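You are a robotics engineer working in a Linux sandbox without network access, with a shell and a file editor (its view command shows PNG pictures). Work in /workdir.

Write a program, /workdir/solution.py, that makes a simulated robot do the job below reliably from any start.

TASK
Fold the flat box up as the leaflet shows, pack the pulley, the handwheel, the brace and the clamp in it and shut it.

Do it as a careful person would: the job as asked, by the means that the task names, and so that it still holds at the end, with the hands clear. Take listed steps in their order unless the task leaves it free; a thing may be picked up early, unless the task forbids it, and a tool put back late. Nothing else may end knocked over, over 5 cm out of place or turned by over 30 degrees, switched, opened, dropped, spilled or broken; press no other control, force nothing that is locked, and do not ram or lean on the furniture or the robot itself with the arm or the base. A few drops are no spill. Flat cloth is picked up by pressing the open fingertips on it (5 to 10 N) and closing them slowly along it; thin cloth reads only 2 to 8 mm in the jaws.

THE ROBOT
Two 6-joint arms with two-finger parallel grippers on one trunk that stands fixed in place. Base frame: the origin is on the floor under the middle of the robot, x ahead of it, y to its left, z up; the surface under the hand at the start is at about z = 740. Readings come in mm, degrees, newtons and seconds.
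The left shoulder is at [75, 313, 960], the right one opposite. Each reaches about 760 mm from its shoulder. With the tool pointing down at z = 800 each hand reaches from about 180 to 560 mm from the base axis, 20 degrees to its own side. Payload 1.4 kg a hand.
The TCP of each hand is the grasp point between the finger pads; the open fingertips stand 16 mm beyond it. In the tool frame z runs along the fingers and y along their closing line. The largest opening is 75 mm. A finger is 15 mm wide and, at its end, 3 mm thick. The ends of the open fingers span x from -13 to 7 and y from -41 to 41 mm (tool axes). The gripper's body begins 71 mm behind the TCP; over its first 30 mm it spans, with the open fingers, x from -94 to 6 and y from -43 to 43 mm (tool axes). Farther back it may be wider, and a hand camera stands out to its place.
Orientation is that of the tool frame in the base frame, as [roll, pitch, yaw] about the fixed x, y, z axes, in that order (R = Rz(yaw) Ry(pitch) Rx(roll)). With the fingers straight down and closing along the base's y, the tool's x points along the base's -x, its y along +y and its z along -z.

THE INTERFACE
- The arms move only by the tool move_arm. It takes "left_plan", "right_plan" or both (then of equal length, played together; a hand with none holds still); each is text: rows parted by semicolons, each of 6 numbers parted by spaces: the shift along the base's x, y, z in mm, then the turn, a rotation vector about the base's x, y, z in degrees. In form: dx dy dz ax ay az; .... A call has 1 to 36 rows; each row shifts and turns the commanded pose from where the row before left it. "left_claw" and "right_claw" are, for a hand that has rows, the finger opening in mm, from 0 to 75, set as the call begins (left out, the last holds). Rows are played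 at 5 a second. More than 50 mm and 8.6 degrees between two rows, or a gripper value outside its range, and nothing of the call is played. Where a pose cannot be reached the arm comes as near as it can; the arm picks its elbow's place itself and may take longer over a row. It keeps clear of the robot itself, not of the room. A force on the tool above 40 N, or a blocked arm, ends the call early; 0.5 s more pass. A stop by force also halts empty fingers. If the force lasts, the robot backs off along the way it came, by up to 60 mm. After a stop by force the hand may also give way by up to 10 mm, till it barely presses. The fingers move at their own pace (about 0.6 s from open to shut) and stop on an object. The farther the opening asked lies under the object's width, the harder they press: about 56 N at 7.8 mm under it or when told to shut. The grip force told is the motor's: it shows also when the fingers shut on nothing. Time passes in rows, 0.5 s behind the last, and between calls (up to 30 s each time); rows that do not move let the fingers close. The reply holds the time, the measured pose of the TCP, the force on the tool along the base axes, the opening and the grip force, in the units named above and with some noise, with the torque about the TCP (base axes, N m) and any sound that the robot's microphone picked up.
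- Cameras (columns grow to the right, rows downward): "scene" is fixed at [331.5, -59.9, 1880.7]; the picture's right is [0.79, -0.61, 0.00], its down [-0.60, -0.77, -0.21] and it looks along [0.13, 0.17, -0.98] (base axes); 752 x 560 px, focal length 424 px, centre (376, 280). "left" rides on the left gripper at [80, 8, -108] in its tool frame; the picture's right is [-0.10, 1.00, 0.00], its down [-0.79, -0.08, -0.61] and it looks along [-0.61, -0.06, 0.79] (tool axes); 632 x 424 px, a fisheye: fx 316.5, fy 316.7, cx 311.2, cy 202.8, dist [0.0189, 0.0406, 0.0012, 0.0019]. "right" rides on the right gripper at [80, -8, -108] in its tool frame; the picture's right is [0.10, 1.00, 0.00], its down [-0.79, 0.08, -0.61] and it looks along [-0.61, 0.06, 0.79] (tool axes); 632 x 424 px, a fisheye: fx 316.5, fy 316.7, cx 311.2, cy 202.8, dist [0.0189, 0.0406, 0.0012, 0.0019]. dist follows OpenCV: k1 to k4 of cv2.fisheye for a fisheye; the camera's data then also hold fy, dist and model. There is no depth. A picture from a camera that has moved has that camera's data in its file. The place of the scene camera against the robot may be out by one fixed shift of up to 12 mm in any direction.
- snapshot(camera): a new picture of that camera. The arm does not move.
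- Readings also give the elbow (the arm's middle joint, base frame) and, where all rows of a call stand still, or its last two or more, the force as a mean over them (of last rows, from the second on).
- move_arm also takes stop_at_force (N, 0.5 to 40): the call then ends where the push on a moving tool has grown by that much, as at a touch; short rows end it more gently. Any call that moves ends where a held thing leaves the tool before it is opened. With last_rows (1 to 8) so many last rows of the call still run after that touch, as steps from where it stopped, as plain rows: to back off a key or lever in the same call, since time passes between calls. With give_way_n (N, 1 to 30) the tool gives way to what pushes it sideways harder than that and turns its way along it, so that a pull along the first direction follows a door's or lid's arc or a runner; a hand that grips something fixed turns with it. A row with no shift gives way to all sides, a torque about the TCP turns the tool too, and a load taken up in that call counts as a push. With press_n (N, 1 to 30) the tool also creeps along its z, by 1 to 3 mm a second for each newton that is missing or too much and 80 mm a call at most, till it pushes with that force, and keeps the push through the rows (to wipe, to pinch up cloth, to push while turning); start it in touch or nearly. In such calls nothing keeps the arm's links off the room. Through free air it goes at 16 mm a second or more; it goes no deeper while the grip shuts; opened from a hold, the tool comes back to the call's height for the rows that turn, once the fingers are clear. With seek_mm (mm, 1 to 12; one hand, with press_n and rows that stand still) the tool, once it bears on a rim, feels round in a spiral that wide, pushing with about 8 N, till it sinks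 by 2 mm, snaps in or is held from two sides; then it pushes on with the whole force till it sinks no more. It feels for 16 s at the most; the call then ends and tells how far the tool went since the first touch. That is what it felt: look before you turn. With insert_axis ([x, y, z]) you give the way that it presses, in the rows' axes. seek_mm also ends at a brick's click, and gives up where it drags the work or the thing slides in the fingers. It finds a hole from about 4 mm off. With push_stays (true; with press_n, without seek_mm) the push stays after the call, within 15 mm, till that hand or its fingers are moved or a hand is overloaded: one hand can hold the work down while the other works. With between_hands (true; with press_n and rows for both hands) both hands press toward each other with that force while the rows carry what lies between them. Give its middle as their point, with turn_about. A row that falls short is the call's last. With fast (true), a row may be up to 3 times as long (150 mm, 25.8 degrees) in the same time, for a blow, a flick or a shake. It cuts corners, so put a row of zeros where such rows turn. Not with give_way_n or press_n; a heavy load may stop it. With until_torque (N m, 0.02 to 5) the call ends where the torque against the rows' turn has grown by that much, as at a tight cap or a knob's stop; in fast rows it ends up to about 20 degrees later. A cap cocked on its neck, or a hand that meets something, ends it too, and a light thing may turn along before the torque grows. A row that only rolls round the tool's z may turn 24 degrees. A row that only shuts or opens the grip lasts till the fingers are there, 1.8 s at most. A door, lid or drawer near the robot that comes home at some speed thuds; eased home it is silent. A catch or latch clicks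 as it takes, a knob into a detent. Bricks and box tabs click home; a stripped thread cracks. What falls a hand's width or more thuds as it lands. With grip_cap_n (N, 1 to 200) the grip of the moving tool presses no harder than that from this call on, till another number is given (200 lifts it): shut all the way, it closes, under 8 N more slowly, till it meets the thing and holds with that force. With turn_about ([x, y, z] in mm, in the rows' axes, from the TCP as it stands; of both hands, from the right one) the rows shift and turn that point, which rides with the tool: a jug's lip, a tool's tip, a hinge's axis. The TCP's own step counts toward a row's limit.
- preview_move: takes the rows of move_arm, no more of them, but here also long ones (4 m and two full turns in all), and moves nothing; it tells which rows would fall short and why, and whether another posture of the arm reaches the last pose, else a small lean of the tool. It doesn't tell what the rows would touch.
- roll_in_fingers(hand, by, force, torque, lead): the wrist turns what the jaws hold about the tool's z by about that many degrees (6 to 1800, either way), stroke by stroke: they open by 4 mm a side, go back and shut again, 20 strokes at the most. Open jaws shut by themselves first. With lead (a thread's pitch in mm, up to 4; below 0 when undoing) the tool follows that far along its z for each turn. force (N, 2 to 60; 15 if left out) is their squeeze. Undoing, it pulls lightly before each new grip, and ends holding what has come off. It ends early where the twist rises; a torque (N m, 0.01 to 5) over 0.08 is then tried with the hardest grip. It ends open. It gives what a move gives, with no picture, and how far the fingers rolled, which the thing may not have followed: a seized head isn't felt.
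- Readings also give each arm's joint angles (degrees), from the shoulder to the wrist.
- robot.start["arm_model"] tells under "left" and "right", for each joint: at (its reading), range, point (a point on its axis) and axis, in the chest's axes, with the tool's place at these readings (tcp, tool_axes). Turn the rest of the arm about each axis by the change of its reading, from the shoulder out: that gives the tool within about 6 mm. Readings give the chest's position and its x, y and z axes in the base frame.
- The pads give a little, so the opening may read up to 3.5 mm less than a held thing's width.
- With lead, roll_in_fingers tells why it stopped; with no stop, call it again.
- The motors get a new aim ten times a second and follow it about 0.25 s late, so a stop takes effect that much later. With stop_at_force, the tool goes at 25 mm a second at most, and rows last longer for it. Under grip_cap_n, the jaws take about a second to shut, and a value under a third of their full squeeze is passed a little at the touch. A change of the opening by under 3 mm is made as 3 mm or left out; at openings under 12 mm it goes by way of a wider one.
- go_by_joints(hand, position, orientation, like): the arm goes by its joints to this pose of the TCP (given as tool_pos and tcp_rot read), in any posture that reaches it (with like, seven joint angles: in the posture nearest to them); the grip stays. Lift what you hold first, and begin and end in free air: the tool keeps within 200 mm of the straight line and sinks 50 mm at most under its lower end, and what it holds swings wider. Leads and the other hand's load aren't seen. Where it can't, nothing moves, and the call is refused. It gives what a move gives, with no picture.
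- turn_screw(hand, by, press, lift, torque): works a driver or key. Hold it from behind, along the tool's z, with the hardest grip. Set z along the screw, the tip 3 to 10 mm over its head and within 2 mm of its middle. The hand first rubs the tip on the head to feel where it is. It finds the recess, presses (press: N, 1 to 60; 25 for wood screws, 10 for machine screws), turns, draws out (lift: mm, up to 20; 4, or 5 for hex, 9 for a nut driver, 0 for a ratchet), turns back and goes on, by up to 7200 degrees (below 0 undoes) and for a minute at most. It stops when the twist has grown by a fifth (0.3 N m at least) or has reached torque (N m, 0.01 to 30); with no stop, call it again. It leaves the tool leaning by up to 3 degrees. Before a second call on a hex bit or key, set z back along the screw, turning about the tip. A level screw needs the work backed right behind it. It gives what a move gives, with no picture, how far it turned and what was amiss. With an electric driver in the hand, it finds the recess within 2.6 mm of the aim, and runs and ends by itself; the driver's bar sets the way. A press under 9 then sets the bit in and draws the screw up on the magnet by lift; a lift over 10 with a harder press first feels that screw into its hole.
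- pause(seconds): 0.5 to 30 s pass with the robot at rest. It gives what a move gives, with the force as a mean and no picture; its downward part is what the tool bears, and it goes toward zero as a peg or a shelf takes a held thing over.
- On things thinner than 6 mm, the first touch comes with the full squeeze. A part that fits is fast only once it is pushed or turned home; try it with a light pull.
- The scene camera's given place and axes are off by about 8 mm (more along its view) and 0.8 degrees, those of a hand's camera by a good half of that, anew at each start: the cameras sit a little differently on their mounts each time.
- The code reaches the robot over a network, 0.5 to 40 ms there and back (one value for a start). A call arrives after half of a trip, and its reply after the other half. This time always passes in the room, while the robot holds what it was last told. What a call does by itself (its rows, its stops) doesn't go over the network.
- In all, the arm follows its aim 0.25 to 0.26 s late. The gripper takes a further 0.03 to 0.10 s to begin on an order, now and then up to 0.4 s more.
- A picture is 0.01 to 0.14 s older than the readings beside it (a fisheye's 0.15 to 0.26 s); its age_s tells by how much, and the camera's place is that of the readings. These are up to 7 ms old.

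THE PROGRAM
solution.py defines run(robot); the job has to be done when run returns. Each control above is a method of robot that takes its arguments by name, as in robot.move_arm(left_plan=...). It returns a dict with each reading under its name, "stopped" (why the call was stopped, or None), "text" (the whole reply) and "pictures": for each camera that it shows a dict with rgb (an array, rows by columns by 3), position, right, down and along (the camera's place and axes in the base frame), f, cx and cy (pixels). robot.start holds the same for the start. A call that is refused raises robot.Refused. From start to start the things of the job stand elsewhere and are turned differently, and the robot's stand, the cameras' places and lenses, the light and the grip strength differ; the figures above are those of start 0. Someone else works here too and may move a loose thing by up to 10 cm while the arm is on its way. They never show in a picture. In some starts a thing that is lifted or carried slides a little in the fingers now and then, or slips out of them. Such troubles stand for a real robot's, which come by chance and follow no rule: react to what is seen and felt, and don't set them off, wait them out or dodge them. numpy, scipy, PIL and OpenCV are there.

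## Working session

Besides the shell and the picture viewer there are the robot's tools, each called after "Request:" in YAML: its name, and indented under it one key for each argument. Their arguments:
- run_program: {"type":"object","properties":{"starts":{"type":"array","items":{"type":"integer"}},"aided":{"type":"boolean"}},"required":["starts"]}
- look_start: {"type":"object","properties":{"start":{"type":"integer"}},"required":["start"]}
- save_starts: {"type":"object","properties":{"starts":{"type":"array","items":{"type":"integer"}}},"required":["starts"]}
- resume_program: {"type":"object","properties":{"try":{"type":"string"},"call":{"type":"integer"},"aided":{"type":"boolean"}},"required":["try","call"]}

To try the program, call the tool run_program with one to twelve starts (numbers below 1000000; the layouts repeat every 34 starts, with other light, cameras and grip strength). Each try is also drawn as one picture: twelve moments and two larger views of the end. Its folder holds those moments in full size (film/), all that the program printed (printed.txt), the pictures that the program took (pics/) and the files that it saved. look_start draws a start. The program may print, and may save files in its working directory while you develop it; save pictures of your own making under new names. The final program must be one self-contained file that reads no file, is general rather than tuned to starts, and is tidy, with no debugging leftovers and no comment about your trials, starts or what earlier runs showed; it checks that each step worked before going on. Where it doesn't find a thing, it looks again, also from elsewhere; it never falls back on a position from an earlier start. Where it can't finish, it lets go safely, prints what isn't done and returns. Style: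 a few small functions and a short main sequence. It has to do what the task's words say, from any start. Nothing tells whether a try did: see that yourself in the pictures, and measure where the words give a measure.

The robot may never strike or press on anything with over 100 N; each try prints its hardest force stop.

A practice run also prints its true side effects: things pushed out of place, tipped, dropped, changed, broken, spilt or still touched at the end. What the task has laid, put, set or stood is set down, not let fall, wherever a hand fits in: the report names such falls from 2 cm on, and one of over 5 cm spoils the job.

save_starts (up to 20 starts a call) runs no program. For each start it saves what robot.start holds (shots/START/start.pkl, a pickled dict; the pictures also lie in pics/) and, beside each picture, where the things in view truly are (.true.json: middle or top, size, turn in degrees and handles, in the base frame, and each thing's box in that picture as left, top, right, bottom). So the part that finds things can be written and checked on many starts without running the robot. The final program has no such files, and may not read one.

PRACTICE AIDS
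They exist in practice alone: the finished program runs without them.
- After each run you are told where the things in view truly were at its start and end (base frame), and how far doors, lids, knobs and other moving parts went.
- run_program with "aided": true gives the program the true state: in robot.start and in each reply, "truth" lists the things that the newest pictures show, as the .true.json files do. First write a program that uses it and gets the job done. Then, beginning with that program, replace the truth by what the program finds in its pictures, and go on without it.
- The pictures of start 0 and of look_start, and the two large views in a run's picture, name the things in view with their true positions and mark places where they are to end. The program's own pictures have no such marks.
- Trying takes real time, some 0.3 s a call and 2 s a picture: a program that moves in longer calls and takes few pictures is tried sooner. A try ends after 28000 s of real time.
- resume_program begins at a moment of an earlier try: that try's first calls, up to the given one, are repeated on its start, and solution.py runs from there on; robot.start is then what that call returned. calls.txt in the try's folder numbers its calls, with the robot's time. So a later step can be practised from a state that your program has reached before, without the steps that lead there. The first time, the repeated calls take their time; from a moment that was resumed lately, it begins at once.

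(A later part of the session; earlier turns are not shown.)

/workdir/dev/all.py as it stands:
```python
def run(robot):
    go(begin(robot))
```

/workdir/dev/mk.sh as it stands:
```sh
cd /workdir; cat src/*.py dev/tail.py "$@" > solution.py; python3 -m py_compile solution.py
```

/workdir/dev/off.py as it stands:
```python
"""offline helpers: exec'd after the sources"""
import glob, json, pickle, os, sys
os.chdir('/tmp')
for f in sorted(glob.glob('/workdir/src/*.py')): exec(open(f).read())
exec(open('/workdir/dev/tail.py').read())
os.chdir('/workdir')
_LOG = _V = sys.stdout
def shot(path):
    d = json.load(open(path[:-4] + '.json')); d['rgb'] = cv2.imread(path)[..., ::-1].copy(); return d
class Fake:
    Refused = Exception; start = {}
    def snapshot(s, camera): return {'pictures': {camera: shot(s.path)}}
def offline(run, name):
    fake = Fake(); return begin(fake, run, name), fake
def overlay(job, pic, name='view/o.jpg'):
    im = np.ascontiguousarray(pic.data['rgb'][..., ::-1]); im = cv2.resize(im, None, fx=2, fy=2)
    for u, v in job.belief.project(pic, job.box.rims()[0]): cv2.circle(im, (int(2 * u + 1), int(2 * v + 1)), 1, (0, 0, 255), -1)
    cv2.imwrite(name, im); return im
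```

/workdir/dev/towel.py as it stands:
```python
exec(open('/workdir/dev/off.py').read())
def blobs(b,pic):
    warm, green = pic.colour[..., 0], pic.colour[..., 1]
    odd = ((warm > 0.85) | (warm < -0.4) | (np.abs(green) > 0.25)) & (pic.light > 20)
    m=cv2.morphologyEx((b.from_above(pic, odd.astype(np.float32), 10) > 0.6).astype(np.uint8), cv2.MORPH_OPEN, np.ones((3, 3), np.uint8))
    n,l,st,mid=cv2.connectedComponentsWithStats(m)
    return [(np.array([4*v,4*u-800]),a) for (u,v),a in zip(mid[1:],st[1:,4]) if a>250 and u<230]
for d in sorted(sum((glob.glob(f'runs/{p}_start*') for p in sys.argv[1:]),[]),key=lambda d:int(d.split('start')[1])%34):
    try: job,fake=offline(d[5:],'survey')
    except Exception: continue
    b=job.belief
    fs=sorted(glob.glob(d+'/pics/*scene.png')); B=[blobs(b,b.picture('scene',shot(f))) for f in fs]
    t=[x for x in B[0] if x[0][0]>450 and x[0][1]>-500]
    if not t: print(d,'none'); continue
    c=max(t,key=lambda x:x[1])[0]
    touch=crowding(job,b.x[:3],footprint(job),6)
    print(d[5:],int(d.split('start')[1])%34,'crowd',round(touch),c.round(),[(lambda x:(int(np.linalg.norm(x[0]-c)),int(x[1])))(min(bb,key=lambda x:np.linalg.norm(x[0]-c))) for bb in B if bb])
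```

Request:
run_program:
  starts: [60,67,112,123,116,134,46,131]
  aided: true

```text
start 60: the program ran to its end; ended at 184 s after 71 calls; force stops 0; side effects: none; picture: runs/108_start60/film.png
truly, at the start (base frame, mm): flat box middle [503.0, -153.0, 742.0], turned -136.0 degrees; pulley middle [486.0, 290.0, 753.0], turned -66.0 degrees; flat box inside top [504.0, -154.0, 744.0], turned -136.0 degrees; handwheel middle [519.0, 219.0, 753.0], turned -56.0 degrees; brace middle [557.0, 322.0, 753.0], turned -74.0 degrees; clamp middle [590.0, 251.0, 753.0], turned -41.0 degrees; flat box inner wall middle [390.0, -35.0, 742.0], turned to -0.0 degrees (shut 90.0, open 0.0); flat box right front ear middle [340.0, -157.0, 742.0], turned to 0.0 degrees (shut 90.0, open 0.0); flat box wall top middle [409.0, -55.0, 742.0], turned to -0.0 degrees (shut 90.0, open 0.0); flat box front wall middle [428.0, -75.0, 742.0], turned to -0.0 degrees (shut 90.0, open 0.0); flat box right side middle [415.0, -236.0, 742.0], turned to 0.0 degrees (shut 90.0, open 0.0); flat box left front ear middle [514.0, 10.0, 743.0], turned to -0.0 degrees (shut 90.0, open 0.0); flat box left side middle [590.0, -70.0, 743.0], turned to -0.0 degrees (shut 90.0, open 0.0); fan carrier middle [636.0, 589.0, 764.0], turned 0.0 degrees; flat box right back ear middle [490.0, -314.0, 742.0], turned to -0.0 degrees (shut 90.0, open 0.0); flat box back wall middle [577.0, -231.0, 742.0], turned to -0.0 degrees (shut 90.0, open 0.0)
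truly, at the end (base frame, mm): flat box middle [333.0, -202.0, 742.0], turned -179.0 degrees; pulley middle [486.0, 290.0, 753.0], turned -66.0 degrees; flat box inside top [333.0, -204.0, 743.0], turned -179.0 degrees; handwheel middle [519.0, 219.0, 753.0], turned -56.0 degrees; brace middle [557.0, 322.0, 753.0], turned -74.0 degrees; clamp middle [590.0, 251.0, 753.0], turned -41.0 degrees; flat box right lid wing middle [227.0, -418.0, 742.0], turned to 0.3 degrees (shut 90.0, open 0.0); flat box lid flap middle [339.0, -512.0, 742.0], turned to 0.4 degrees (shut 90.0, open 0.0); flat box lid middle [337.0, -413.0, 741.0], turned to 0.0 degrees (shut 90.0, open 0.0); flat box right back ear middle [215.0, -312.0, 742.0], turned to 0.3 degrees (shut 90.0, open 0.0); flat box back wall middle [335.0, -310.0, 742.0], turned to -0.0 degrees (shut 90.0, open 0.0); flat box left lid wing middle [448.0, -414.0, 742.0], turned to 1.3 degrees (shut 90.0, open 0.0); folded teal t-shirt middle [461.0, -691.0, 771.0], turned -89.0 degrees; folded teal t-shirt middle [469.0, -687.0, 750.0], turned -91.0 degrees; flat box left back ear middle [456.0, -308.0, 742.0], turned to 0.3 degrees (shut 90.0, open 0.0); flat box right side middle [213.0, -204.0, 742.0], turned to 0.5 degrees (shut 90.0, open 0.0)
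truly, parts that move: flat box inner wall turns from 90 (shut) to 0 (open) degrees: -0 at the start, -0 to -0 on the way, 0 at the end; flat box right front ear turns from 90 (shut) to 0 (open) degrees: 0 at the start, 0 to 0.3 on the way, 0.2 at the end; flat box wall top turns from 90 (shut) to 0 (open) degrees: -0 at the start, -0 to -0 on the way, 0 at the end; flat box front wall turns from 90 (shut) to 0 (open) degrees: -0 at the start, -0 to 0.1 on the way, 0.1 at the end; flat box right side turns from 90 (shut) to 0 (open) degrees: 0 at the start, 0 to 0.5 on the way, 0.5 at the end; flat box left front ear turns from 90 (shut) to 0 (open) degrees: -0 at the start, -0 to 0.2 on the way, 0.2 at the end; flat box left side turns from 90 (shut) to 0 (open) degrees: -0 at the start, -0 to 0.2 on the way, 0.1 at the end; flat box right back ear turns from 90 (shut) to 0 (open) degrees: -0 at the start, -0 to 0.4 on the way, 0.3 at the end

start 67: the program ran to its end; ended at 158 s after 60 calls; force stops 0; side effects: none; picture: runs/108_start67/film.png
truly, at the start (base frame, mm): flat box middle [465.0, -278.0, 743.0], turned -173.0 degrees; pulley middle [322.0, 182.0, 753.0], turned -167.0 degrees; flat box inside top [465.0, -280.0, 744.0], turned -173.0 degrees; handwheel middle [246.0, 164.0, 753.0], turned -157.0 degrees; brace middle [340.0, 106.0, 753.0], turned -175.0 degrees; clamp middle [264.0, 88.0, 753.0], turned -142.0 degrees; flat box right front ear middle [331.0, -185.0, 742.0], turned to -0.0 degrees (shut 90.0, open 0.0); flat box right side middle [345.0, -294.0, 742.0], turned to 0.0 degrees (shut 90.0, open 0.0); flat box front wall middle [451.0, -171.0, 743.0], turned to -0.0 degrees (shut 90.0, open 0.0);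 order tray middle [293.0, 135.0, 745.0], turned -167.0 degrees; flat box wall top middle [447.0, -144.0, 742.0], turned to -0.0 degrees (shut 90.0, open 0.0); flat box inner wall middle [444.0, -117.0, 742.0], turned to -0.0 degrees (shut 90.0, open 0.0); flat box right back ear middle [359.0, -400.0, 742.0], turned to -0.0 degrees (shut 90.0, open 0.0); flat box back wall middle [478.0, -386.0, 742.0], turned to -0.1 degrees (shut 90.0, open 0.0); flat box left front ear middle [570.0, -154.0, 744.0], turned to -0.0 degrees (shut 90.0, open 0.0); flat box left side middle [584.0, -263.0, 744.0], turned to 0.6 degrees (shut 90.0, open 0.0)
truly, at the end (base frame, mm): flat box middle [357.0, -208.0, 741.0], turned -178.0 degrees; pulley middle [322.0, 182.0, 753.0], turned -167.0 degrees; flat box inside top [357.0, -210.0, 743.0], turned -178.0 degrees; handwheel middle [246.0, 164.0, 753.0], turned -157.0 degrees; brace middle [340.0, 106.0, 753.0], turned -175.0 degrees; clamp middle [264.0, 88.0, 753.0], turned -142.0 degrees; flat box right lid wing middle [252.0, -426.0, 742.0], turned to 0.3 degrees (shut 90.0, open 0.0); flat box lid flap middle [365.0, -518.0, 742.0], turned to 0.4 degrees (shut 90.0, open 0.0); flat box lid middle [363.0, -420.0, 742.0], turned to -0.0 degrees (shut 90.0, open 0.0); flat box right back ear middle [239.0, -319.0, 742.0], turned to 0.2 degrees (shut 90.0, open 0.0); flat box back wall middle [360.0, -317.0, 742.0], turned to 0.0 degrees (shut 90.0, open 0.0); flat box left lid wing middle [473.0, -420.0, 742.0], turned to 0.2 degrees (shut 90.0, open 0.0); fan carrier middle [536.0, 489.0, 764.0], turned 0.0 degrees; flat box right side middle [236.0, -212.0, 742.0], turned to 0.3 degrees (shut 90.0, open 0.0); flat box left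 back ear middle [480.0, -313.0, 742.0], turned to 0.0 degrees (shut 90.0, open 0.0); folded teal t-shirt middle [361.0, -791.0, 771.0], turned -89.0 degrees
truly, parts that move: flat box right front ear turns from 90 (shut) to 0 (open) degrees: -0 at the start, -0 to 0.1 on the way, 0.1 at the end; flat box right side turns from 90 (shut) to 0 (open) degrees: 0 at the start, 0 to 0.3 on the way, 0.3 at the end; flat box front wall turns from 90 (shut) to 0 (open) degrees: -0 at the start, -0 to -0 on the way, 0 at the end; flat box wall top turns from 90 (shut) to 0 (open) degrees: -0 at the start, -0 to -0 on the way, 0 at the end; flat box inner wall turns from 90 (shut) to 0 (open) degrees: -0 at the start, -0 to -0 on the way, 0 at the end; flat box right back ear turns from 90 (shut) to 0 (open) degrees: -0 at the start, -0 to 0.2 on the way, 0.2 at the end; flat box back wall turns from 90 (shut) to 0 (open) degrees: -0.1 at the start, -0.1 to 0 on the way, 0 at the end; flat box left front ear turns from 90 (shut) to 0 (open) degrees: -0 at the start, -0 to -0 on the way, -0 at the end

start 112: the program ran to its end; ended at 125 s after 50 calls; force stops 0; side effects: none; picture: runs/108_start112/film.png
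truly, at the start (base frame, mm): flat box middle [324.0, -263.0, 741.0], turned -167.0 degrees; pulley middle [377.0, 129.0, 753.0], turned -50.0 degrees; flat box inside top [324.0, -265.0, 743.0], turned -167.0 degrees; handwheel middle [426.0, 69.0, 753.0], turned -40.0 degrees; brace middle [437.0, 179.0, 753.0], turned -58.0 degrees; clamp middle [486.0, 119.0, 753.0], turned -25.0 degrees; flat box front wall middle [300.0, -158.0, 741.0], turned to -0.0 degrees (shut 90.0, open 0.0); flat box wall top middle [293.0, -131.0, 741.0], turned to -0.0 degrees (shut 90.0, open 0.0); flat box inner wall middle [287.0, -105.0, 741.0], turned to 0.0 degrees (shut 90.0, open 0.0); fan carrier middle [536.0, 489.0, 764.0], turned 0.0 degrees; flat box left front ear middle [417.0, -129.0, 741.0], turned to -0.0 degrees (shut 90.0, open 0.0); flat box right front ear middle [182.0, -183.0, 741.0], turned to -0.0 degrees (shut 90.0, open 0.0); flat box left side middle [442.0, -236.0, 741.0], turned to 0.0 degrees (shut 90.0, open 0.0); flat box right side middle [207.0, -290.0, 741.0], turned to 0.0 degrees (shut 90.0, open 0.0); flat box back wall middle [349.0, -369.0, 741.0], turned to -0.0 degrees (shut 90.0, open 0.0); flat box left back ear middle [466.0, -341.0, 741.0], turned to 0.0 degrees (shut 90.0, open 0.0)
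truly, at the end (base frame, mm): flat box middle [345.0, -210.0, 741.0], turned 175.0 degrees; pulley middle [377.0, 129.0, 753.0], turned -50.0 degrees; flat box inside top [345.0, -211.0, 743.0], turned 175.0 degrees; handwheel middle [426.0, 69.0, 753.0], turned -40.0 degrees; brace middle [437.0, 179.0, 753.0], turned -58.0 degrees; clamp middle [486.0, 119.0, 753.0], turned -25.0 degrees; flat box lid flap middle [320.0, -519.0, 742.0], turned to 0.1 degrees (shut 90.0, open 0.0); flat box right lid wing middle [218.0, -415.0, 742.0], turned to 0.2 degrees (shut 90.0, open 0.0); flat box lid middle [328.0, -420.0, 741.0], turned to -0.0 degrees (shut 90.0, open 0.0); flat box right back ear middle [216.0, -307.0, 742.0], turned to 0.2 degrees (shut 90.0, open 0.0); flat box left lid wing middle [438.0, -432.0, 742.0], turned to 0.3 degrees (shut 90.0, open 0.0); flat box back wall middle [336.0, -318.0, 742.0], turned to 0.0 degrees (shut 90.0, open 0.0); fan carrier middle [536.0, 489.0, 764.0], turned 0.0 degrees; flat box left back ear middle [456.0, -327.0, 742.0], turned to 0.2 degrees (shut 90.0, open 0.0); folded teal t-shirt middle [361.0, -791.0, 771.0], turned -89.0 degrees; flat box right side middle [225.0, -200.0, 742.0], turned to 0.2 degrees (shut 90.0, open 0.0)
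truly, parts that move: flat box front wall turns from 90 (shut) to 0 (open) degrees: -0 at the start, -0 to 0.1 on the way, 0.1 at the end; flat box wall top turns from 90 (shut) to 0 (open) degrees: -0 at the start, -0 to -0 on the way, 0 at the end; flat box inner wall turns from 90 (shut) to 0 (open) degrees: 0 at the start, 0 to 0 on the way, 0 at the end; flat box left front ear turns from 90 (shut) to 0 (open) degrees: -0 at the start, -0 to -0 on the way, 0 at the end; flat box right front ear turns from 90 (shut) to 0 (open) degrees: -0 at the start, -0 to 0.3 on the way, 0.3 at the end; flat box left side turns from 90 (shut) to 0 (open) degrees: 0 at the start, 0 to 0.2 on the way, 0.2 at the end; flat box right side turns from 90 (shut) to 0 (open) degrees: 0 at the start, 0 to 0.2 on the way, 0.2 at the end; flat box back wall turns from 90 (shut) to 0 (open) degrees: -0 at the start, -0 to -0 on the way, 0 at the end

start 123: the program ran to its end; ended at 144 s after 54 calls; force stops 0; side effects: none; picture: runs/108_start123/film.png
truly, at the start (base frame, mm): flat box middle [365.0, -169.0, 741.0], turned -159.0 degrees; pulley middle [385.0, 188.0, 753.0], turned -152.0 degrees; flat box inside top [365.0, -170.0, 743.0], turned -159.0 degrees; handwheel middle [316.0, 151.0, 753.0], turned -142.0 degrees; brace middle [421.0, 119.0, 753.0], turned -160.0 degrees; clamp middle [352.0, 82.0, 753.0], turned -127.0 degrees; flat box wall top middle [316.0, -42.0, 741.0], turned to -0.0 degrees (shut 90.0, open 0.0); flat box inner wall middle [306.0, -17.0, 741.0], turned to 0.0 degrees (shut 90.0, open 0.0); flat box front wall middle [326.0, -68.0, 741.0], turned to -0.0 degrees (shut 90.0, open 0.0); flat box right front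 ear middle [213.0, -110.0, 741.0], turned to -0.0 degrees (shut 90.0, open 0.0); flat box right side middle [252.0, -212.0, 741.0], turned to 0.0 degrees (shut 90.0, open 0.0); flat box left front ear middle [438.0, -23.0, 741.0], turned to -0.0 degrees (shut 90.0, open 0.0); order tray middle [369.0, 135.0, 745.0], turned -152.0 degrees; flat box left side middle [477.0, -125.0, 741.0], turned to 0.0 degrees (shut 90.0, open 0.0); flat box back wall middle [404.0, -270.0, 741.0], turned to -0.0 degrees (shut 90.0, open 0.0); flat box right back ear middle [291.0, -313.0, 741.0], turned to 0.0 degrees (shut 90.0, open 0.0)
truly, at the end (base frame, mm): flat box middle [346.0, -208.0, 741.0], turned -175.0 degrees; pulley middle [385.0, 188.0, 753.0], turned -152.0 degrees; flat box inside top [346.0, -210.0, 743.0], turned -175.0 degrees; handwheel middle [316.0, 151.0, 753.0], turned -142.0 degrees; brace middle [421.0, 119.0, 753.0], turned -160.0 degrees; clamp middle [352.0, 82.0, 753.0], turned -127.0 degrees; flat box right lid wing middle [253.0, -430.0, 742.0], turned to 0.3 degrees (shut 90.0, open 0.0); flat box lid flap middle [371.0, -517.0, 742.0], turned to 0.4 degrees (shut 90.0, open 0.0); flat box lid middle [363.0, -418.0, 742.0], turned to -0.0 degrees (shut 90.0, open 0.0); flat box right back ear middle [234.0, -325.0, 742.0], turned to 0.3 degrees (shut 90.0, open 0.0); flat box back wall middle [354.0, -316.0, 742.0], turned to 0.0 degrees (shut 90.0, open 0.0); flat box left lid wing middle [473.0, -413.0, 742.0], turned to 0.4 degrees (shut 90.0, open 0.0); fan carrier middle [536.0, 489.0, 764.0], turned 0.0 degrees; flat box right side middle [225.0, -218.0, 742.0], turned to 0.3 degrees (shut 90.0, open 0.0); flat box left back ear middle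 [474.0, -306.0, 742.0], turned to 0.2 degrees (shut 90.0, open 0.0); folded teal t-shirt middle [361.0, -791.0, 771.0], turned -89.0 degrees
truly, parts that move: flat box wall top turns from 90 (shut) to 0 (open) degrees: -0 at the start, -0 to -0 on the way, 0 at the end; flat box inner wall turns from 90 (shut) to 0 (open) degrees: 0 at the start, 0 to 0 on the way, 0 at the end; flat box front wall turns from 90 (shut) to 0 (open) degrees: -0 at the start, -0 to 0.1 on the way, 0 at the end; flat box right front ear turns from 90 (shut) to 0 (open) degrees: -0 at the start, -0 to -0 on the way, 0 at the end; flat box right side turns from 90 (shut) to 0 (open) degrees: 0 at the start, 0 to 0.3 on the way, 0.3 at the end; flat box left front ear turns from 90 (shut) to 0 (open) degrees: -0 at the start, -0 to -0 on the way, 0 at the end; flat box left side turns from 90 (shut) to 0 (open) degrees: 0 at the start, 0 to 0.3 on the way, 0.3 at the end; flat box back wall turns from 90 (shut) to 0 (open) degrees: -0 at the start, -0 to -0 on the way, 0 at the end

start 116: the program ran to its end; ended at 193 s after 71 calls; force stops 0; side effects: none; picture: runs/108_start116/film.png
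truly, at the start (base frame, mm): flat box middle [355.0, -257.0, 742.0], turned -130.0 degrees; pulley middle [508.0, 94.0, 753.0], turned 95.0 degrees; flat box inside top [356.0, -258.0, 743.0], turned -130.0 degrees; handwheel middle [501.0, 171.0, 753.0], turned 105.0 degrees; brace middle [430.0, 87.0, 753.0], turned 87.0 degrees; clamp middle [424.0, 165.0, 753.0], turned 120.0 degrees; flat box front wall middle [272.0, -187.0, 742.0], turned to -0.0 degrees (shut 90.0, open 0.0); flat box wall top middle [251.0, -170.0, 742.0], turned to 0.0 degrees (shut 90.0, open 0.0); flat box left side middle [432.0, -165.0, 742.0], turned to -0.0 degrees (shut 90.0, open 0.0); flat box left front ear middle [348.0, -94.0, 742.0], turned to -0.0 degrees (shut 90.0, open 0.0); flat box inner wall middle [230.0, -152.0, 742.0], turned to 0.0 degrees (shut 90.0, open 0.0); flat box right side middle [277.0, -349.0, 742.0], turned to -0.0 degrees (shut 90.0, open 0.0); flat box back wall middle [437.0, -327.0, 742.0], turned to -0.0 degrees (shut 90.0, open 0.0); flat box right front ear middle [193.0, -278.0, 742.0], turned to -0.0 degrees (shut 90.0, open 0.0); flat box left back ear middle [515.0, -235.0, 742.0], turned to -0.0 degrees (shut 90.0, open 0.0); flat box right back ear middle [359.0, -419.0, 742.0], turned to -0.0 degrees (shut 90.0, open 0.0)
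truly, at the end (base frame, mm): flat box middle [348.0, -201.0, 741.0], turned 180.0 degrees; pulley middle [508.0, 94.0, 753.0], turned 95.0 degrees; flat box inside top [348.0, -203.0, 743.0], turned 180.0 degrees; handwheel middle [501.0, 171.0, 753.0], turned 105.0 degrees; brace middle [430.0, 87.0, 753.0], turned 87.0 degrees; clamp middle [424.0, 165.0, 753.0], turned 120.0 degrees; flat box right lid wing middle [237.0, -415.0, 742.0], turned to 0.4 degrees (shut 90.0, open 0.0); flat box lid flap middle [347.0, -511.0, 742.0], turned to 0.4 degrees (shut 90.0, open 0.0); flat box lid middle [347.0, -413.0, 741.0], turned to -0.0 degrees (shut 90.0, open 0.0); flat box right back ear middle [227.0, -309.0, 742.0], turned to 0.2 degrees (shut 90.0, open 0.0); flat box back wall middle [348.0, -310.0, 741.0], turned to 0.0 degrees (shut 90.0, open 0.0); flat box left lid wing middle [458.0, -416.0, 742.0], turned to 0.4 degrees (shut 90.0, open 0.0); fan carrier middle [536.0, 489.0, 764.0], turned 0.0 degrees; flat box left back ear middle [468.0, -310.0, 742.0], turned to 0.2 degrees (shut 90.0, open 0.0); flat box right side middle [227.0, -201.0, 742.0], turned to 0.2 degrees (shut 90.0, open 0.0); folded teal t-shirt middle [361.0, -791.0, 771.0], turned -89.0 degrees
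truly, parts that move: flat box front wall turns from 90 (shut) to 0 (open) degrees: -0 at the start, -0 to 0.1 on the way, -0 at the end; flat box wall top turns from 90 (shut) to 0 (open) degrees: 0 at the start, 0 to 0 on the way, 0 at the end; flat box left side turns from 90 (shut) to 0 (open) degrees: -0 at the start, -0 to 0.2 on the way, 0.1 at the end; flat box left front ear turns from 90 (shut) to 0 (open) degrees: -0 at the start, -0 to 0.2 on the way, 0.2 at the end; flat box inner wall turns from 90 (shut) to 0 (open) degrees: 0 at the start, 0 to 0 on the way, 0 at the end; flat box right side turns from 90 (shut) to 0 (open) degrees: -0 at the start, -0 to 0.2 on the way, 0.2 at the end; flat box back wall turns from 90 (shut) to 0 (open) degrees: -0 at the start, -0 to -0 on the way, 0 at the end; flat box right front ear turns from 90 (shut) to 0 (open) degrees: -0 at the start, -0 to 0.3 on the way, 0.2 at the end

start 134: the program ran to its end; ended at 221 s after 84 calls; force stops 0; side effects: none; picture: runs/108_start134/film.png
truly, at the start (base frame, mm): flat box middle [429.0, -92.0, 741.0], turned -71.0 degrees; pulley middle [426.0, 138.0, 753.0], turned 51.0 degrees; flat box inside top [431.0, -91.0, 743.0], turned -71.0 degrees; handwheel middle [475.0, 199.0, 753.0], turned 61.0 degrees; brace middle [365.0, 187.0, 753.0], turned 43.0 degrees; clamp middle [414.0, 248.0, 753.0], turned 76.0 degrees; order tray middle [420.0, 193.0, 745.0], turned 51.0 degrees; flat box left front ear middle [287.0, -13.0, 742.0], turned to 0.0 degrees (shut 90.0, open 0.0); flat box wall top middle [301.0, -135.0, 741.0], turned to 0.0 degrees (shut 90.0, open 0.0); flat box inner wall middle [275.0, -144.0, 741.0], turned to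 0.0 degrees (shut 90.0, open 0.0); flat box front wall middle [327.0, -126.0, 742.0], turned to -0.0 degrees (shut 90.0, open 0.0); flat box left side middle [391.0, 23.0, 742.0], turned to 0.0 degrees (shut 90.0, open 0.0); flat box left back ear middle [493.0, 57.0, 741.0], turned to 0.0 degrees (shut 90.0, open 0.0); flat box right front ear middle [364.0, -241.0, 742.0], turned to -0.0 degrees (shut 90.0, open 0.0); flat box right side middle [468.0, -206.0, 742.0], turned to 0.0 degrees (shut 90.0, open 0.0); flat box back wall middle [532.0, -57.0, 742.0], turned to 0.3 degrees (shut 90.0, open 0.0)
truly, at the end (base frame, mm): flat box middle [335.0, -193.0, 742.0], turned -179.0 degrees; pulley middle [426.0, 138.0, 753.0], turned 51.0 degrees; flat box inside top [335.0, -195.0, 743.0], turned -179.0 degrees; handwheel middle [475.0, 199.0, 753.0], turned 61.0 degrees; brace middle [365.0, 187.0, 753.0], turned 43.0 degrees; clamp middle [414.0, 248.0, 753.0], turned 76.0 degrees; flat box lid flap middle [338.0, -503.0, 742.0], turned to 0.4 degrees (shut 90.0, open 0.0); flat box right lid wing middle [227.0, -409.0, 742.0], turned to 0.4 degrees (shut 90.0, open 0.0); flat box lid middle [337.0, -404.0, 741.0], turned to 0.0 degrees (shut 90.0, open 0.0); flat box right back ear middle [216.0, -302.0, 742.0], turned to 0.2 degrees (shut 90.0, open 0.0); flat box back wall middle [336.0, -301.0, 741.0], turned to -0.0 degrees (shut 90.0, open 0.0); flat box left lid wing middle [448.0, -406.0, 742.0], turned to 0.3 degrees (shut 90.0, open 0.0); flat box left back ear middle [457.0, -299.0, 742.0], turned to 0.3 degrees (shut 90.0, open 0.0); folded teal t-shirt middle [461.0, -741.0, 771.0], turned -89.0 degrees; flat box right side middle [214.0, -194.0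, 742.0], turned to 0.1 degrees (shut 90.0, open 0.0); folded teal t-shirt middle [470.0, -737.0, 750.0], turned -91.0 degrees
truly, parts that move: flat box left front ear turns from 90 (shut) to 0 (open) degrees: 0 at the start, 0 to 0.2 on the way, 0.2 at the end; flat box wall top turns from 90 (shut) to 0 (open) degrees: 0 at the start, 0 to 0 on the way, -0 at the end; flat box inner wall turns from 90 (shut) to 0 (open) degrees: 0 at the start, 0 to 0 on the way, -0 at the end; flat box front wall turns from 90 (shut) to 0 (open) degrees: -0 at the start, -0.3 to 0.1 on the way, 0 at the end; flat box left side turns from 90 (shut) to 0 (open) degrees: 0 at the start, -0.1 to 0.2 on the way, 0.2 at the end; flat box left back ear turns from 90 (shut) to 0 (open) degrees: 0 at the start, 0 to 0.3 on the way, 0.3 at the end; flat box right front ear turns from 90 (shut) to 0 (open) degrees: -0 at the start, -0 to -0 on the way, 0 at the end; flat box right side turns from 90 (shut) to 0 (open) degrees: 0 at the start, 0 to 0.2 on the way, 0.1 at the end

start 46: the program ran to its end; ended at 112 s after 43 calls; force stops 0; side effects: none; picture: runs/108_start46/film.png
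truly, at the start (base frame, mm): flat box middle [458.0, -187.0, 742.0], turned -172.0 degrees; pulley middle [444.0, 338.0, 753.0], turned -105.0 degrees; flat box inside top [458.0, -189.0, 744.0], turned -172.0 degrees; handwheel middle [424.0, 263.0, 753.0], turned -95.0 degrees; brace middle [520.0, 318.0, 753.0], turned -113.0 degrees; clamp middle [499.0, 242.0, 753.0], turned -80.0 degrees; flat box right front ear middle [323.0, -96.0, 742.0], turned to -0.0 degrees (shut 90.0, open 0.0); flat box inner wall middle [434.0, -26.0, 742.0], turned to -0.0 degrees (shut 90.0, open 0.0); flat box wall top middle [438.0, -53.0, 742.0], turned to -0.0 degrees (shut 90.0, open 0.0); flat box front wall middle [442.0, -80.0, 742.0], turned to -0.0 degrees (shut 90.0, open 0.0); flat box right side middle [339.0, -205.0, 742.0], turned to 0.0 degrees (shut 90.0, open 0.0); order tray middle [472.0, 290.0, 745.0], turned -105.0 degrees; flat box right back ear middle [355.0, -311.0, 742.0], turned to 0.0 degrees (shut 90.0, open 0.0); flat box left front ear middle [561.0, -60.0, 743.0], turned to -0.0 degrees (shut 90.0, open 0.0); flat box back wall middle [474.0, -294.0, 742.0], turned to -0.0 degrees (shut 90.0, open 0.0); flat box left side middle [577.0, -169.0, 743.0], turned to 0.2 degrees (shut 90.0, open 0.0)
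truly, at the end (base frame, mm): flat box middle [352.0, -208.0, 741.0], turned -178.0 degrees; pulley middle [444.0, 338.0, 753.0], turned -105.0 degrees; flat box inside top [352.0, -209.0, 743.0], turned -178.0 degrees; handwheel middle [424.0, 263.0, 753.0], turned -95.0 degrees; brace middle [520.0, 318.0, 753.0], turned -113.0 degrees; clamp middle [499.0, 242.0, 753.0], turned -80.0 degrees; flat box right lid wing middle [251.0, -426.0, 742.0], turned to 0.3 degrees (shut 90.0, open 0.0); flat box lid flap middle [365.0, -517.0, 742.0], turned to 0.1 degrees (shut 90.0, open 0.0); flat box lid middle [361.0, -419.0, 741.0], turned to 0.0 degrees (shut 90.0, open 0.0); flat box right back ear middle [236.0, -320.0, 742.0], turned to 0.2 degrees (shut 90.0, open 0.0); folded teal t-shirt middle [361.0, -691.0, 771.0], turned -89.0 degrees; flat box back wall middle [357.0, -316.0, 741.0], turned to -0.0 degrees (shut 90.0, open 0.0); folded teal t-shirt middle [370.0, -687.0, 750.0], turned -91.0 degrees; flat box left lid wing middle [471.0, -417.0, 742.0], turned to 0.3 degrees (shut 90.0, open 0.0); fan carrier middle [536.0, 589.0, 764.0], turned 0.0 degrees; flat box right side middle [232.0, -213.0, 742.0], turned to 0.2 degrees (shut 90.0, open 0.0)
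truly, parts that move: flat box right front ear turns from 90 (shut) to 0 (open) degrees: -0 at the start, -0 to -0 on the way, 0 at the end; flat box inner wall turns from 90 (shut) to 0 (open) degrees: -0 at the start, -0 to -0 on the way, 0 at the end; flat box wall top turns from 90 (shut) to 0 (open) degrees: -0 at the start, -0 to -0 on the way, 0 at the end; flat box front wall turns from 90 (shut) to 0 (open) degrees: -0 at the start, -0 to -0 on the way, 0 at the end; flat box right side turns from 90 (shut) to 0 (open) degrees: 0 at the start, 0 to 0.2 on the way, 0.2 at the end; flat box right back ear turns from 90 (shut) to 0 (open) degrees: 0 at the start, 0 to 0.2 on the way, 0.2 at the end; flat box left front ear turns from 90 (shut) to 0 (open) degrees: -0 at the start, -0 to -0 on the way, 0 at the end; flat box back wall turns from 90 (shut) to 0 (open) degrees: -0 at the start, -0 to -0 on the way, -0 at the end

start 131: the program ran to its end; ended at 247 s after 96 calls; force stops 0; side effects: none; picture: runs/108_start131/film.png
truly, at the start (base frame, mm): flat box middle [499.0, -370.0, 742.0], turned -5.0 degrees; pulley middle [408.0, 158.0, 753.0], turned 152.0 degrees; flat box inside top [499.0, -368.0, 744.0], turned -5.0 degrees; handwheel middle [339.0, 195.0, 753.0], turned 162.0 degrees; brace middle [372.0, 89.0, 753.0], turned 144.0 degrees; clamp middle [303.0, 126.0, 753.0], turned 177.0 degrees; flat box left lid wing middle [409.0, -146.0, 742.0], turned to 0.0 degrees (shut 90.0, open 0.0); fan carrier middle [586.0, 439.0, 764.0], turned 0.0 degrees; flat box left back ear middle [389.0, -251.0, 742.0], turned to -0.0 degrees (shut 90.0, open 0.0); flat box left side middle [379.0, -359.0, 742.0],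 turned to 0.0 degrees (shut 90.0, open 0.0); flat box lid middle [519.0, -160.0, 742.0], turned to -0.0 degrees (shut 90.0, open 0.0); flat box back wall middle [509.0, -262.0, 743.0], turned to -0.2 degrees (shut 90.0, open 0.0); flat box lid flap middle [528.0, -62.0, 742.0], turned to -0.0 degrees (shut 90.0, open 0.0); order tray middle [355.0, 142.0, 745.0], turned 152.0 degrees; flat box left front ear middle [368.0, -468.0, 742.0], turned to 0.1 degrees (shut 90.0, open 0.0); flat box right lid wing middle [629.0, -167.0, 743.0], turned to -0.0 degrees (shut 90.0, open 0.0)
truly, at the end (base frame, mm): flat box middle [332.0, -200.0, 741.0], turned -179.0 degrees; pulley middle [408.0, 158.0, 753.0], turned 152.0 degrees; flat box inside top [332.0, -202.0, 743.0], turned -179.0 degrees; handwheel middle [339.0, 195.0, 753.0], turned 162.0 degrees; brace middle [372.0, 89.0, 753.0], turned 144.0 degrees; clamp middle [303.0, 126.0, 753.0], turned 177.0 degrees; flat box lid flap middle [337.0, -510.0, 742.0], turned to 0.5 degrees (shut 90.0, open 0.0); flat box right lid wing middle [225.0, -416.0, 742.0], turned to 0.4 degrees (shut 90.0, open 0.0); flat box lid middle [336.0, -411.0, 742.0], turned to -0.0 degrees (shut 90.0, open 0.0); flat box right back ear middle [213.0, -310.0, 742.0], turned to 0.7 degrees (shut 90.0, open 0.0); flat box back wall middle [334.0, -308.0, 742.0], turned to 0.0 degrees (shut 90.0, open 0.0); flat box left lid wing middle [446.0, -413.0, 742.0], turned to 0.3 degrees (shut 90.0, open 0.0); flat box left back ear middle [454.0, -306.0, 742.0], turned to 0.2 degrees (shut 90.0, open 0.0); flat box right side middle [211.0, -202.0, 742.0], turned to 0.2 degrees (shut 90.0, open 0.0); fan carrier middle [586.0, 439.0, 764.0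], turned 0.0 degrees; folded teal t-shirt middle [411.0, -841.0, 771.0], turned -89.0 degrees
truly, parts that move: flat box left lid wing turns from 90 (shut) to 0 (open) degrees: 0 at the start, 0 to 0.3 on the way, 0.3 at the end; flat box left back ear turns from 90 (shut) to 0 (open) degrees: -0 at the start, -0.1 to 0.2 on the way, 0.2 at the end; flat box left side turns from 90 (shut) to 0 (open) degrees: 0 at the start, 0 to 0.3 on the way, 0.2 at the end; flat box lid turns from 90 (shut) to 0 (open) degrees: -0 at the start, -0.1 to -0 on the way, -0 at the end; flat box back wall turns from 90 (shut) to 0 (open) degrees: -0.2 at the start, -0.2 to 0.1 on the way, 0 at the end; flat box lid flap turns from 90 (shut) to 0 (open) degrees: -0 at the start, -0 to 0.6 on the way, 0.5 at the end; flat box left front ear turns from 90 (shut) to 0 (open) degrees: 0.1 at the start, 0 to 0.1 on the way, 0.1 at the end; flat box right lid wing turns from 90 (shut) to 0 (open) degrees: -0 at the start, -0 to 0.4 on the way, 0.4 at the end
```

```bash
cd /workdir; for d in runs/108_*; do echo $d; grep -v "^[0-9]* $" $d/log.txt | grep -v slide | cut -c1-110 | grep -v "== " | tr '\n' ';'; echo; done; python3 dev/towel.py 108
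```

```text
runs/108_start112
3 search scene 0.84;14 edge 196.0 parts [437.7 105.1];33 search scene 0.75;35 search right 0.66;49 ALL DONE;
runs/108_start116
3 search scene 1.13;12 edge 188.0 parts [455.8 123.3];21 strayed 0 0;46 search scene 1.01;56 search scene 1.01;70 ALL DONE;
runs/108_start123
3 search scene 0.76;12 edge 196.0 parts [362.3 131.1];21 strayed 0 0;39 search scene 0.76;53 ALL DONE;
runs/108_start131
3 search scene 1.14;12 edge 204.0 parts [357.9 134.7];21 strayed 32 60.0;25 strayed 0 0;43 search scene 1.03;53 search scene 0.82;71 search scene 1.06;81 search scene 1.05;95 ALL DONE;
runs/108_start134
3 search scene 1.11;12 edge 252.0 parts [419.9 186.9];21 strayed 0 0;46 search scene 0.88;56 search scene 0.81;74 search scene 0.7;76 search right 0.92;83 ALL DONE;
runs/108_start46
3 search scene 1.15;12 edge 196.0 parts [465.6 292.7];21 strayed 35 60.0;25 strayed 0 0;36 search scene 1.11;42 ALL DONE;
runs/108_start60
3 search scene 0.5;5 search right 0.79;14 edge 252.0 parts [535.  261.8];23 strayed 15 50.399994;41 search scene 0.08;43 search right 1.01;54 search scene 0.06;56 search right 0.99;70 ALL DONE;
runs/108_start67
3 search scene 1.0;12 edge 184.0 parts [276.9 132.1];21 strayed 99 96.7876;25 strayed 3 44.0;43 search scene 0.71;45 search right 0.97;59 ALL DONE;
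108_start112 10 crowd 0 [ 656. -238.] [(0, 668), (533, 521), (533, 521), (533, 521), (533, 521)]
108_start46 12 crowd 1182 [ 653. -120.] [(0, 884), (0, 875), (0, 876), (0, 874), (5, 1221)]
108_start116 14 crowd 301 [ 654. -194.] [(0, 854), (0, 859), (0, 854), (0, 853), (0, 851), (0, 854)]
108_start123 21 crowd 544 [ 645. -237.] [(0, 617)]
108_start60 26 crowd 790 [ 752. -140.] [(0, 668), (0, 674), (0, 684), (0, 680), (31, 743), (31, 737)]
108_start131 29 crowd 1451 [ 710. -267.] [(0, 984), (0, 988), (0, 985), (0, 986), (10, 1258), (10, 1258), (10, 1257), (10, 1256)]
108_start134 32 crowd 397 [ 764. -167.] [(0, 862), (11, 753), (0, 868), (0, 865), (15, 1179), (15, 1179), (15, 1174)]
108_start67 33 crowd 3475 [ 640. -224.] [(0, 877), (0, 875), (0, 873), (0, 874), (3, 1455)]
```

```bash
cd /workdir; sh dev/mk.sh dev/all.py
```

```text
(no output)
```

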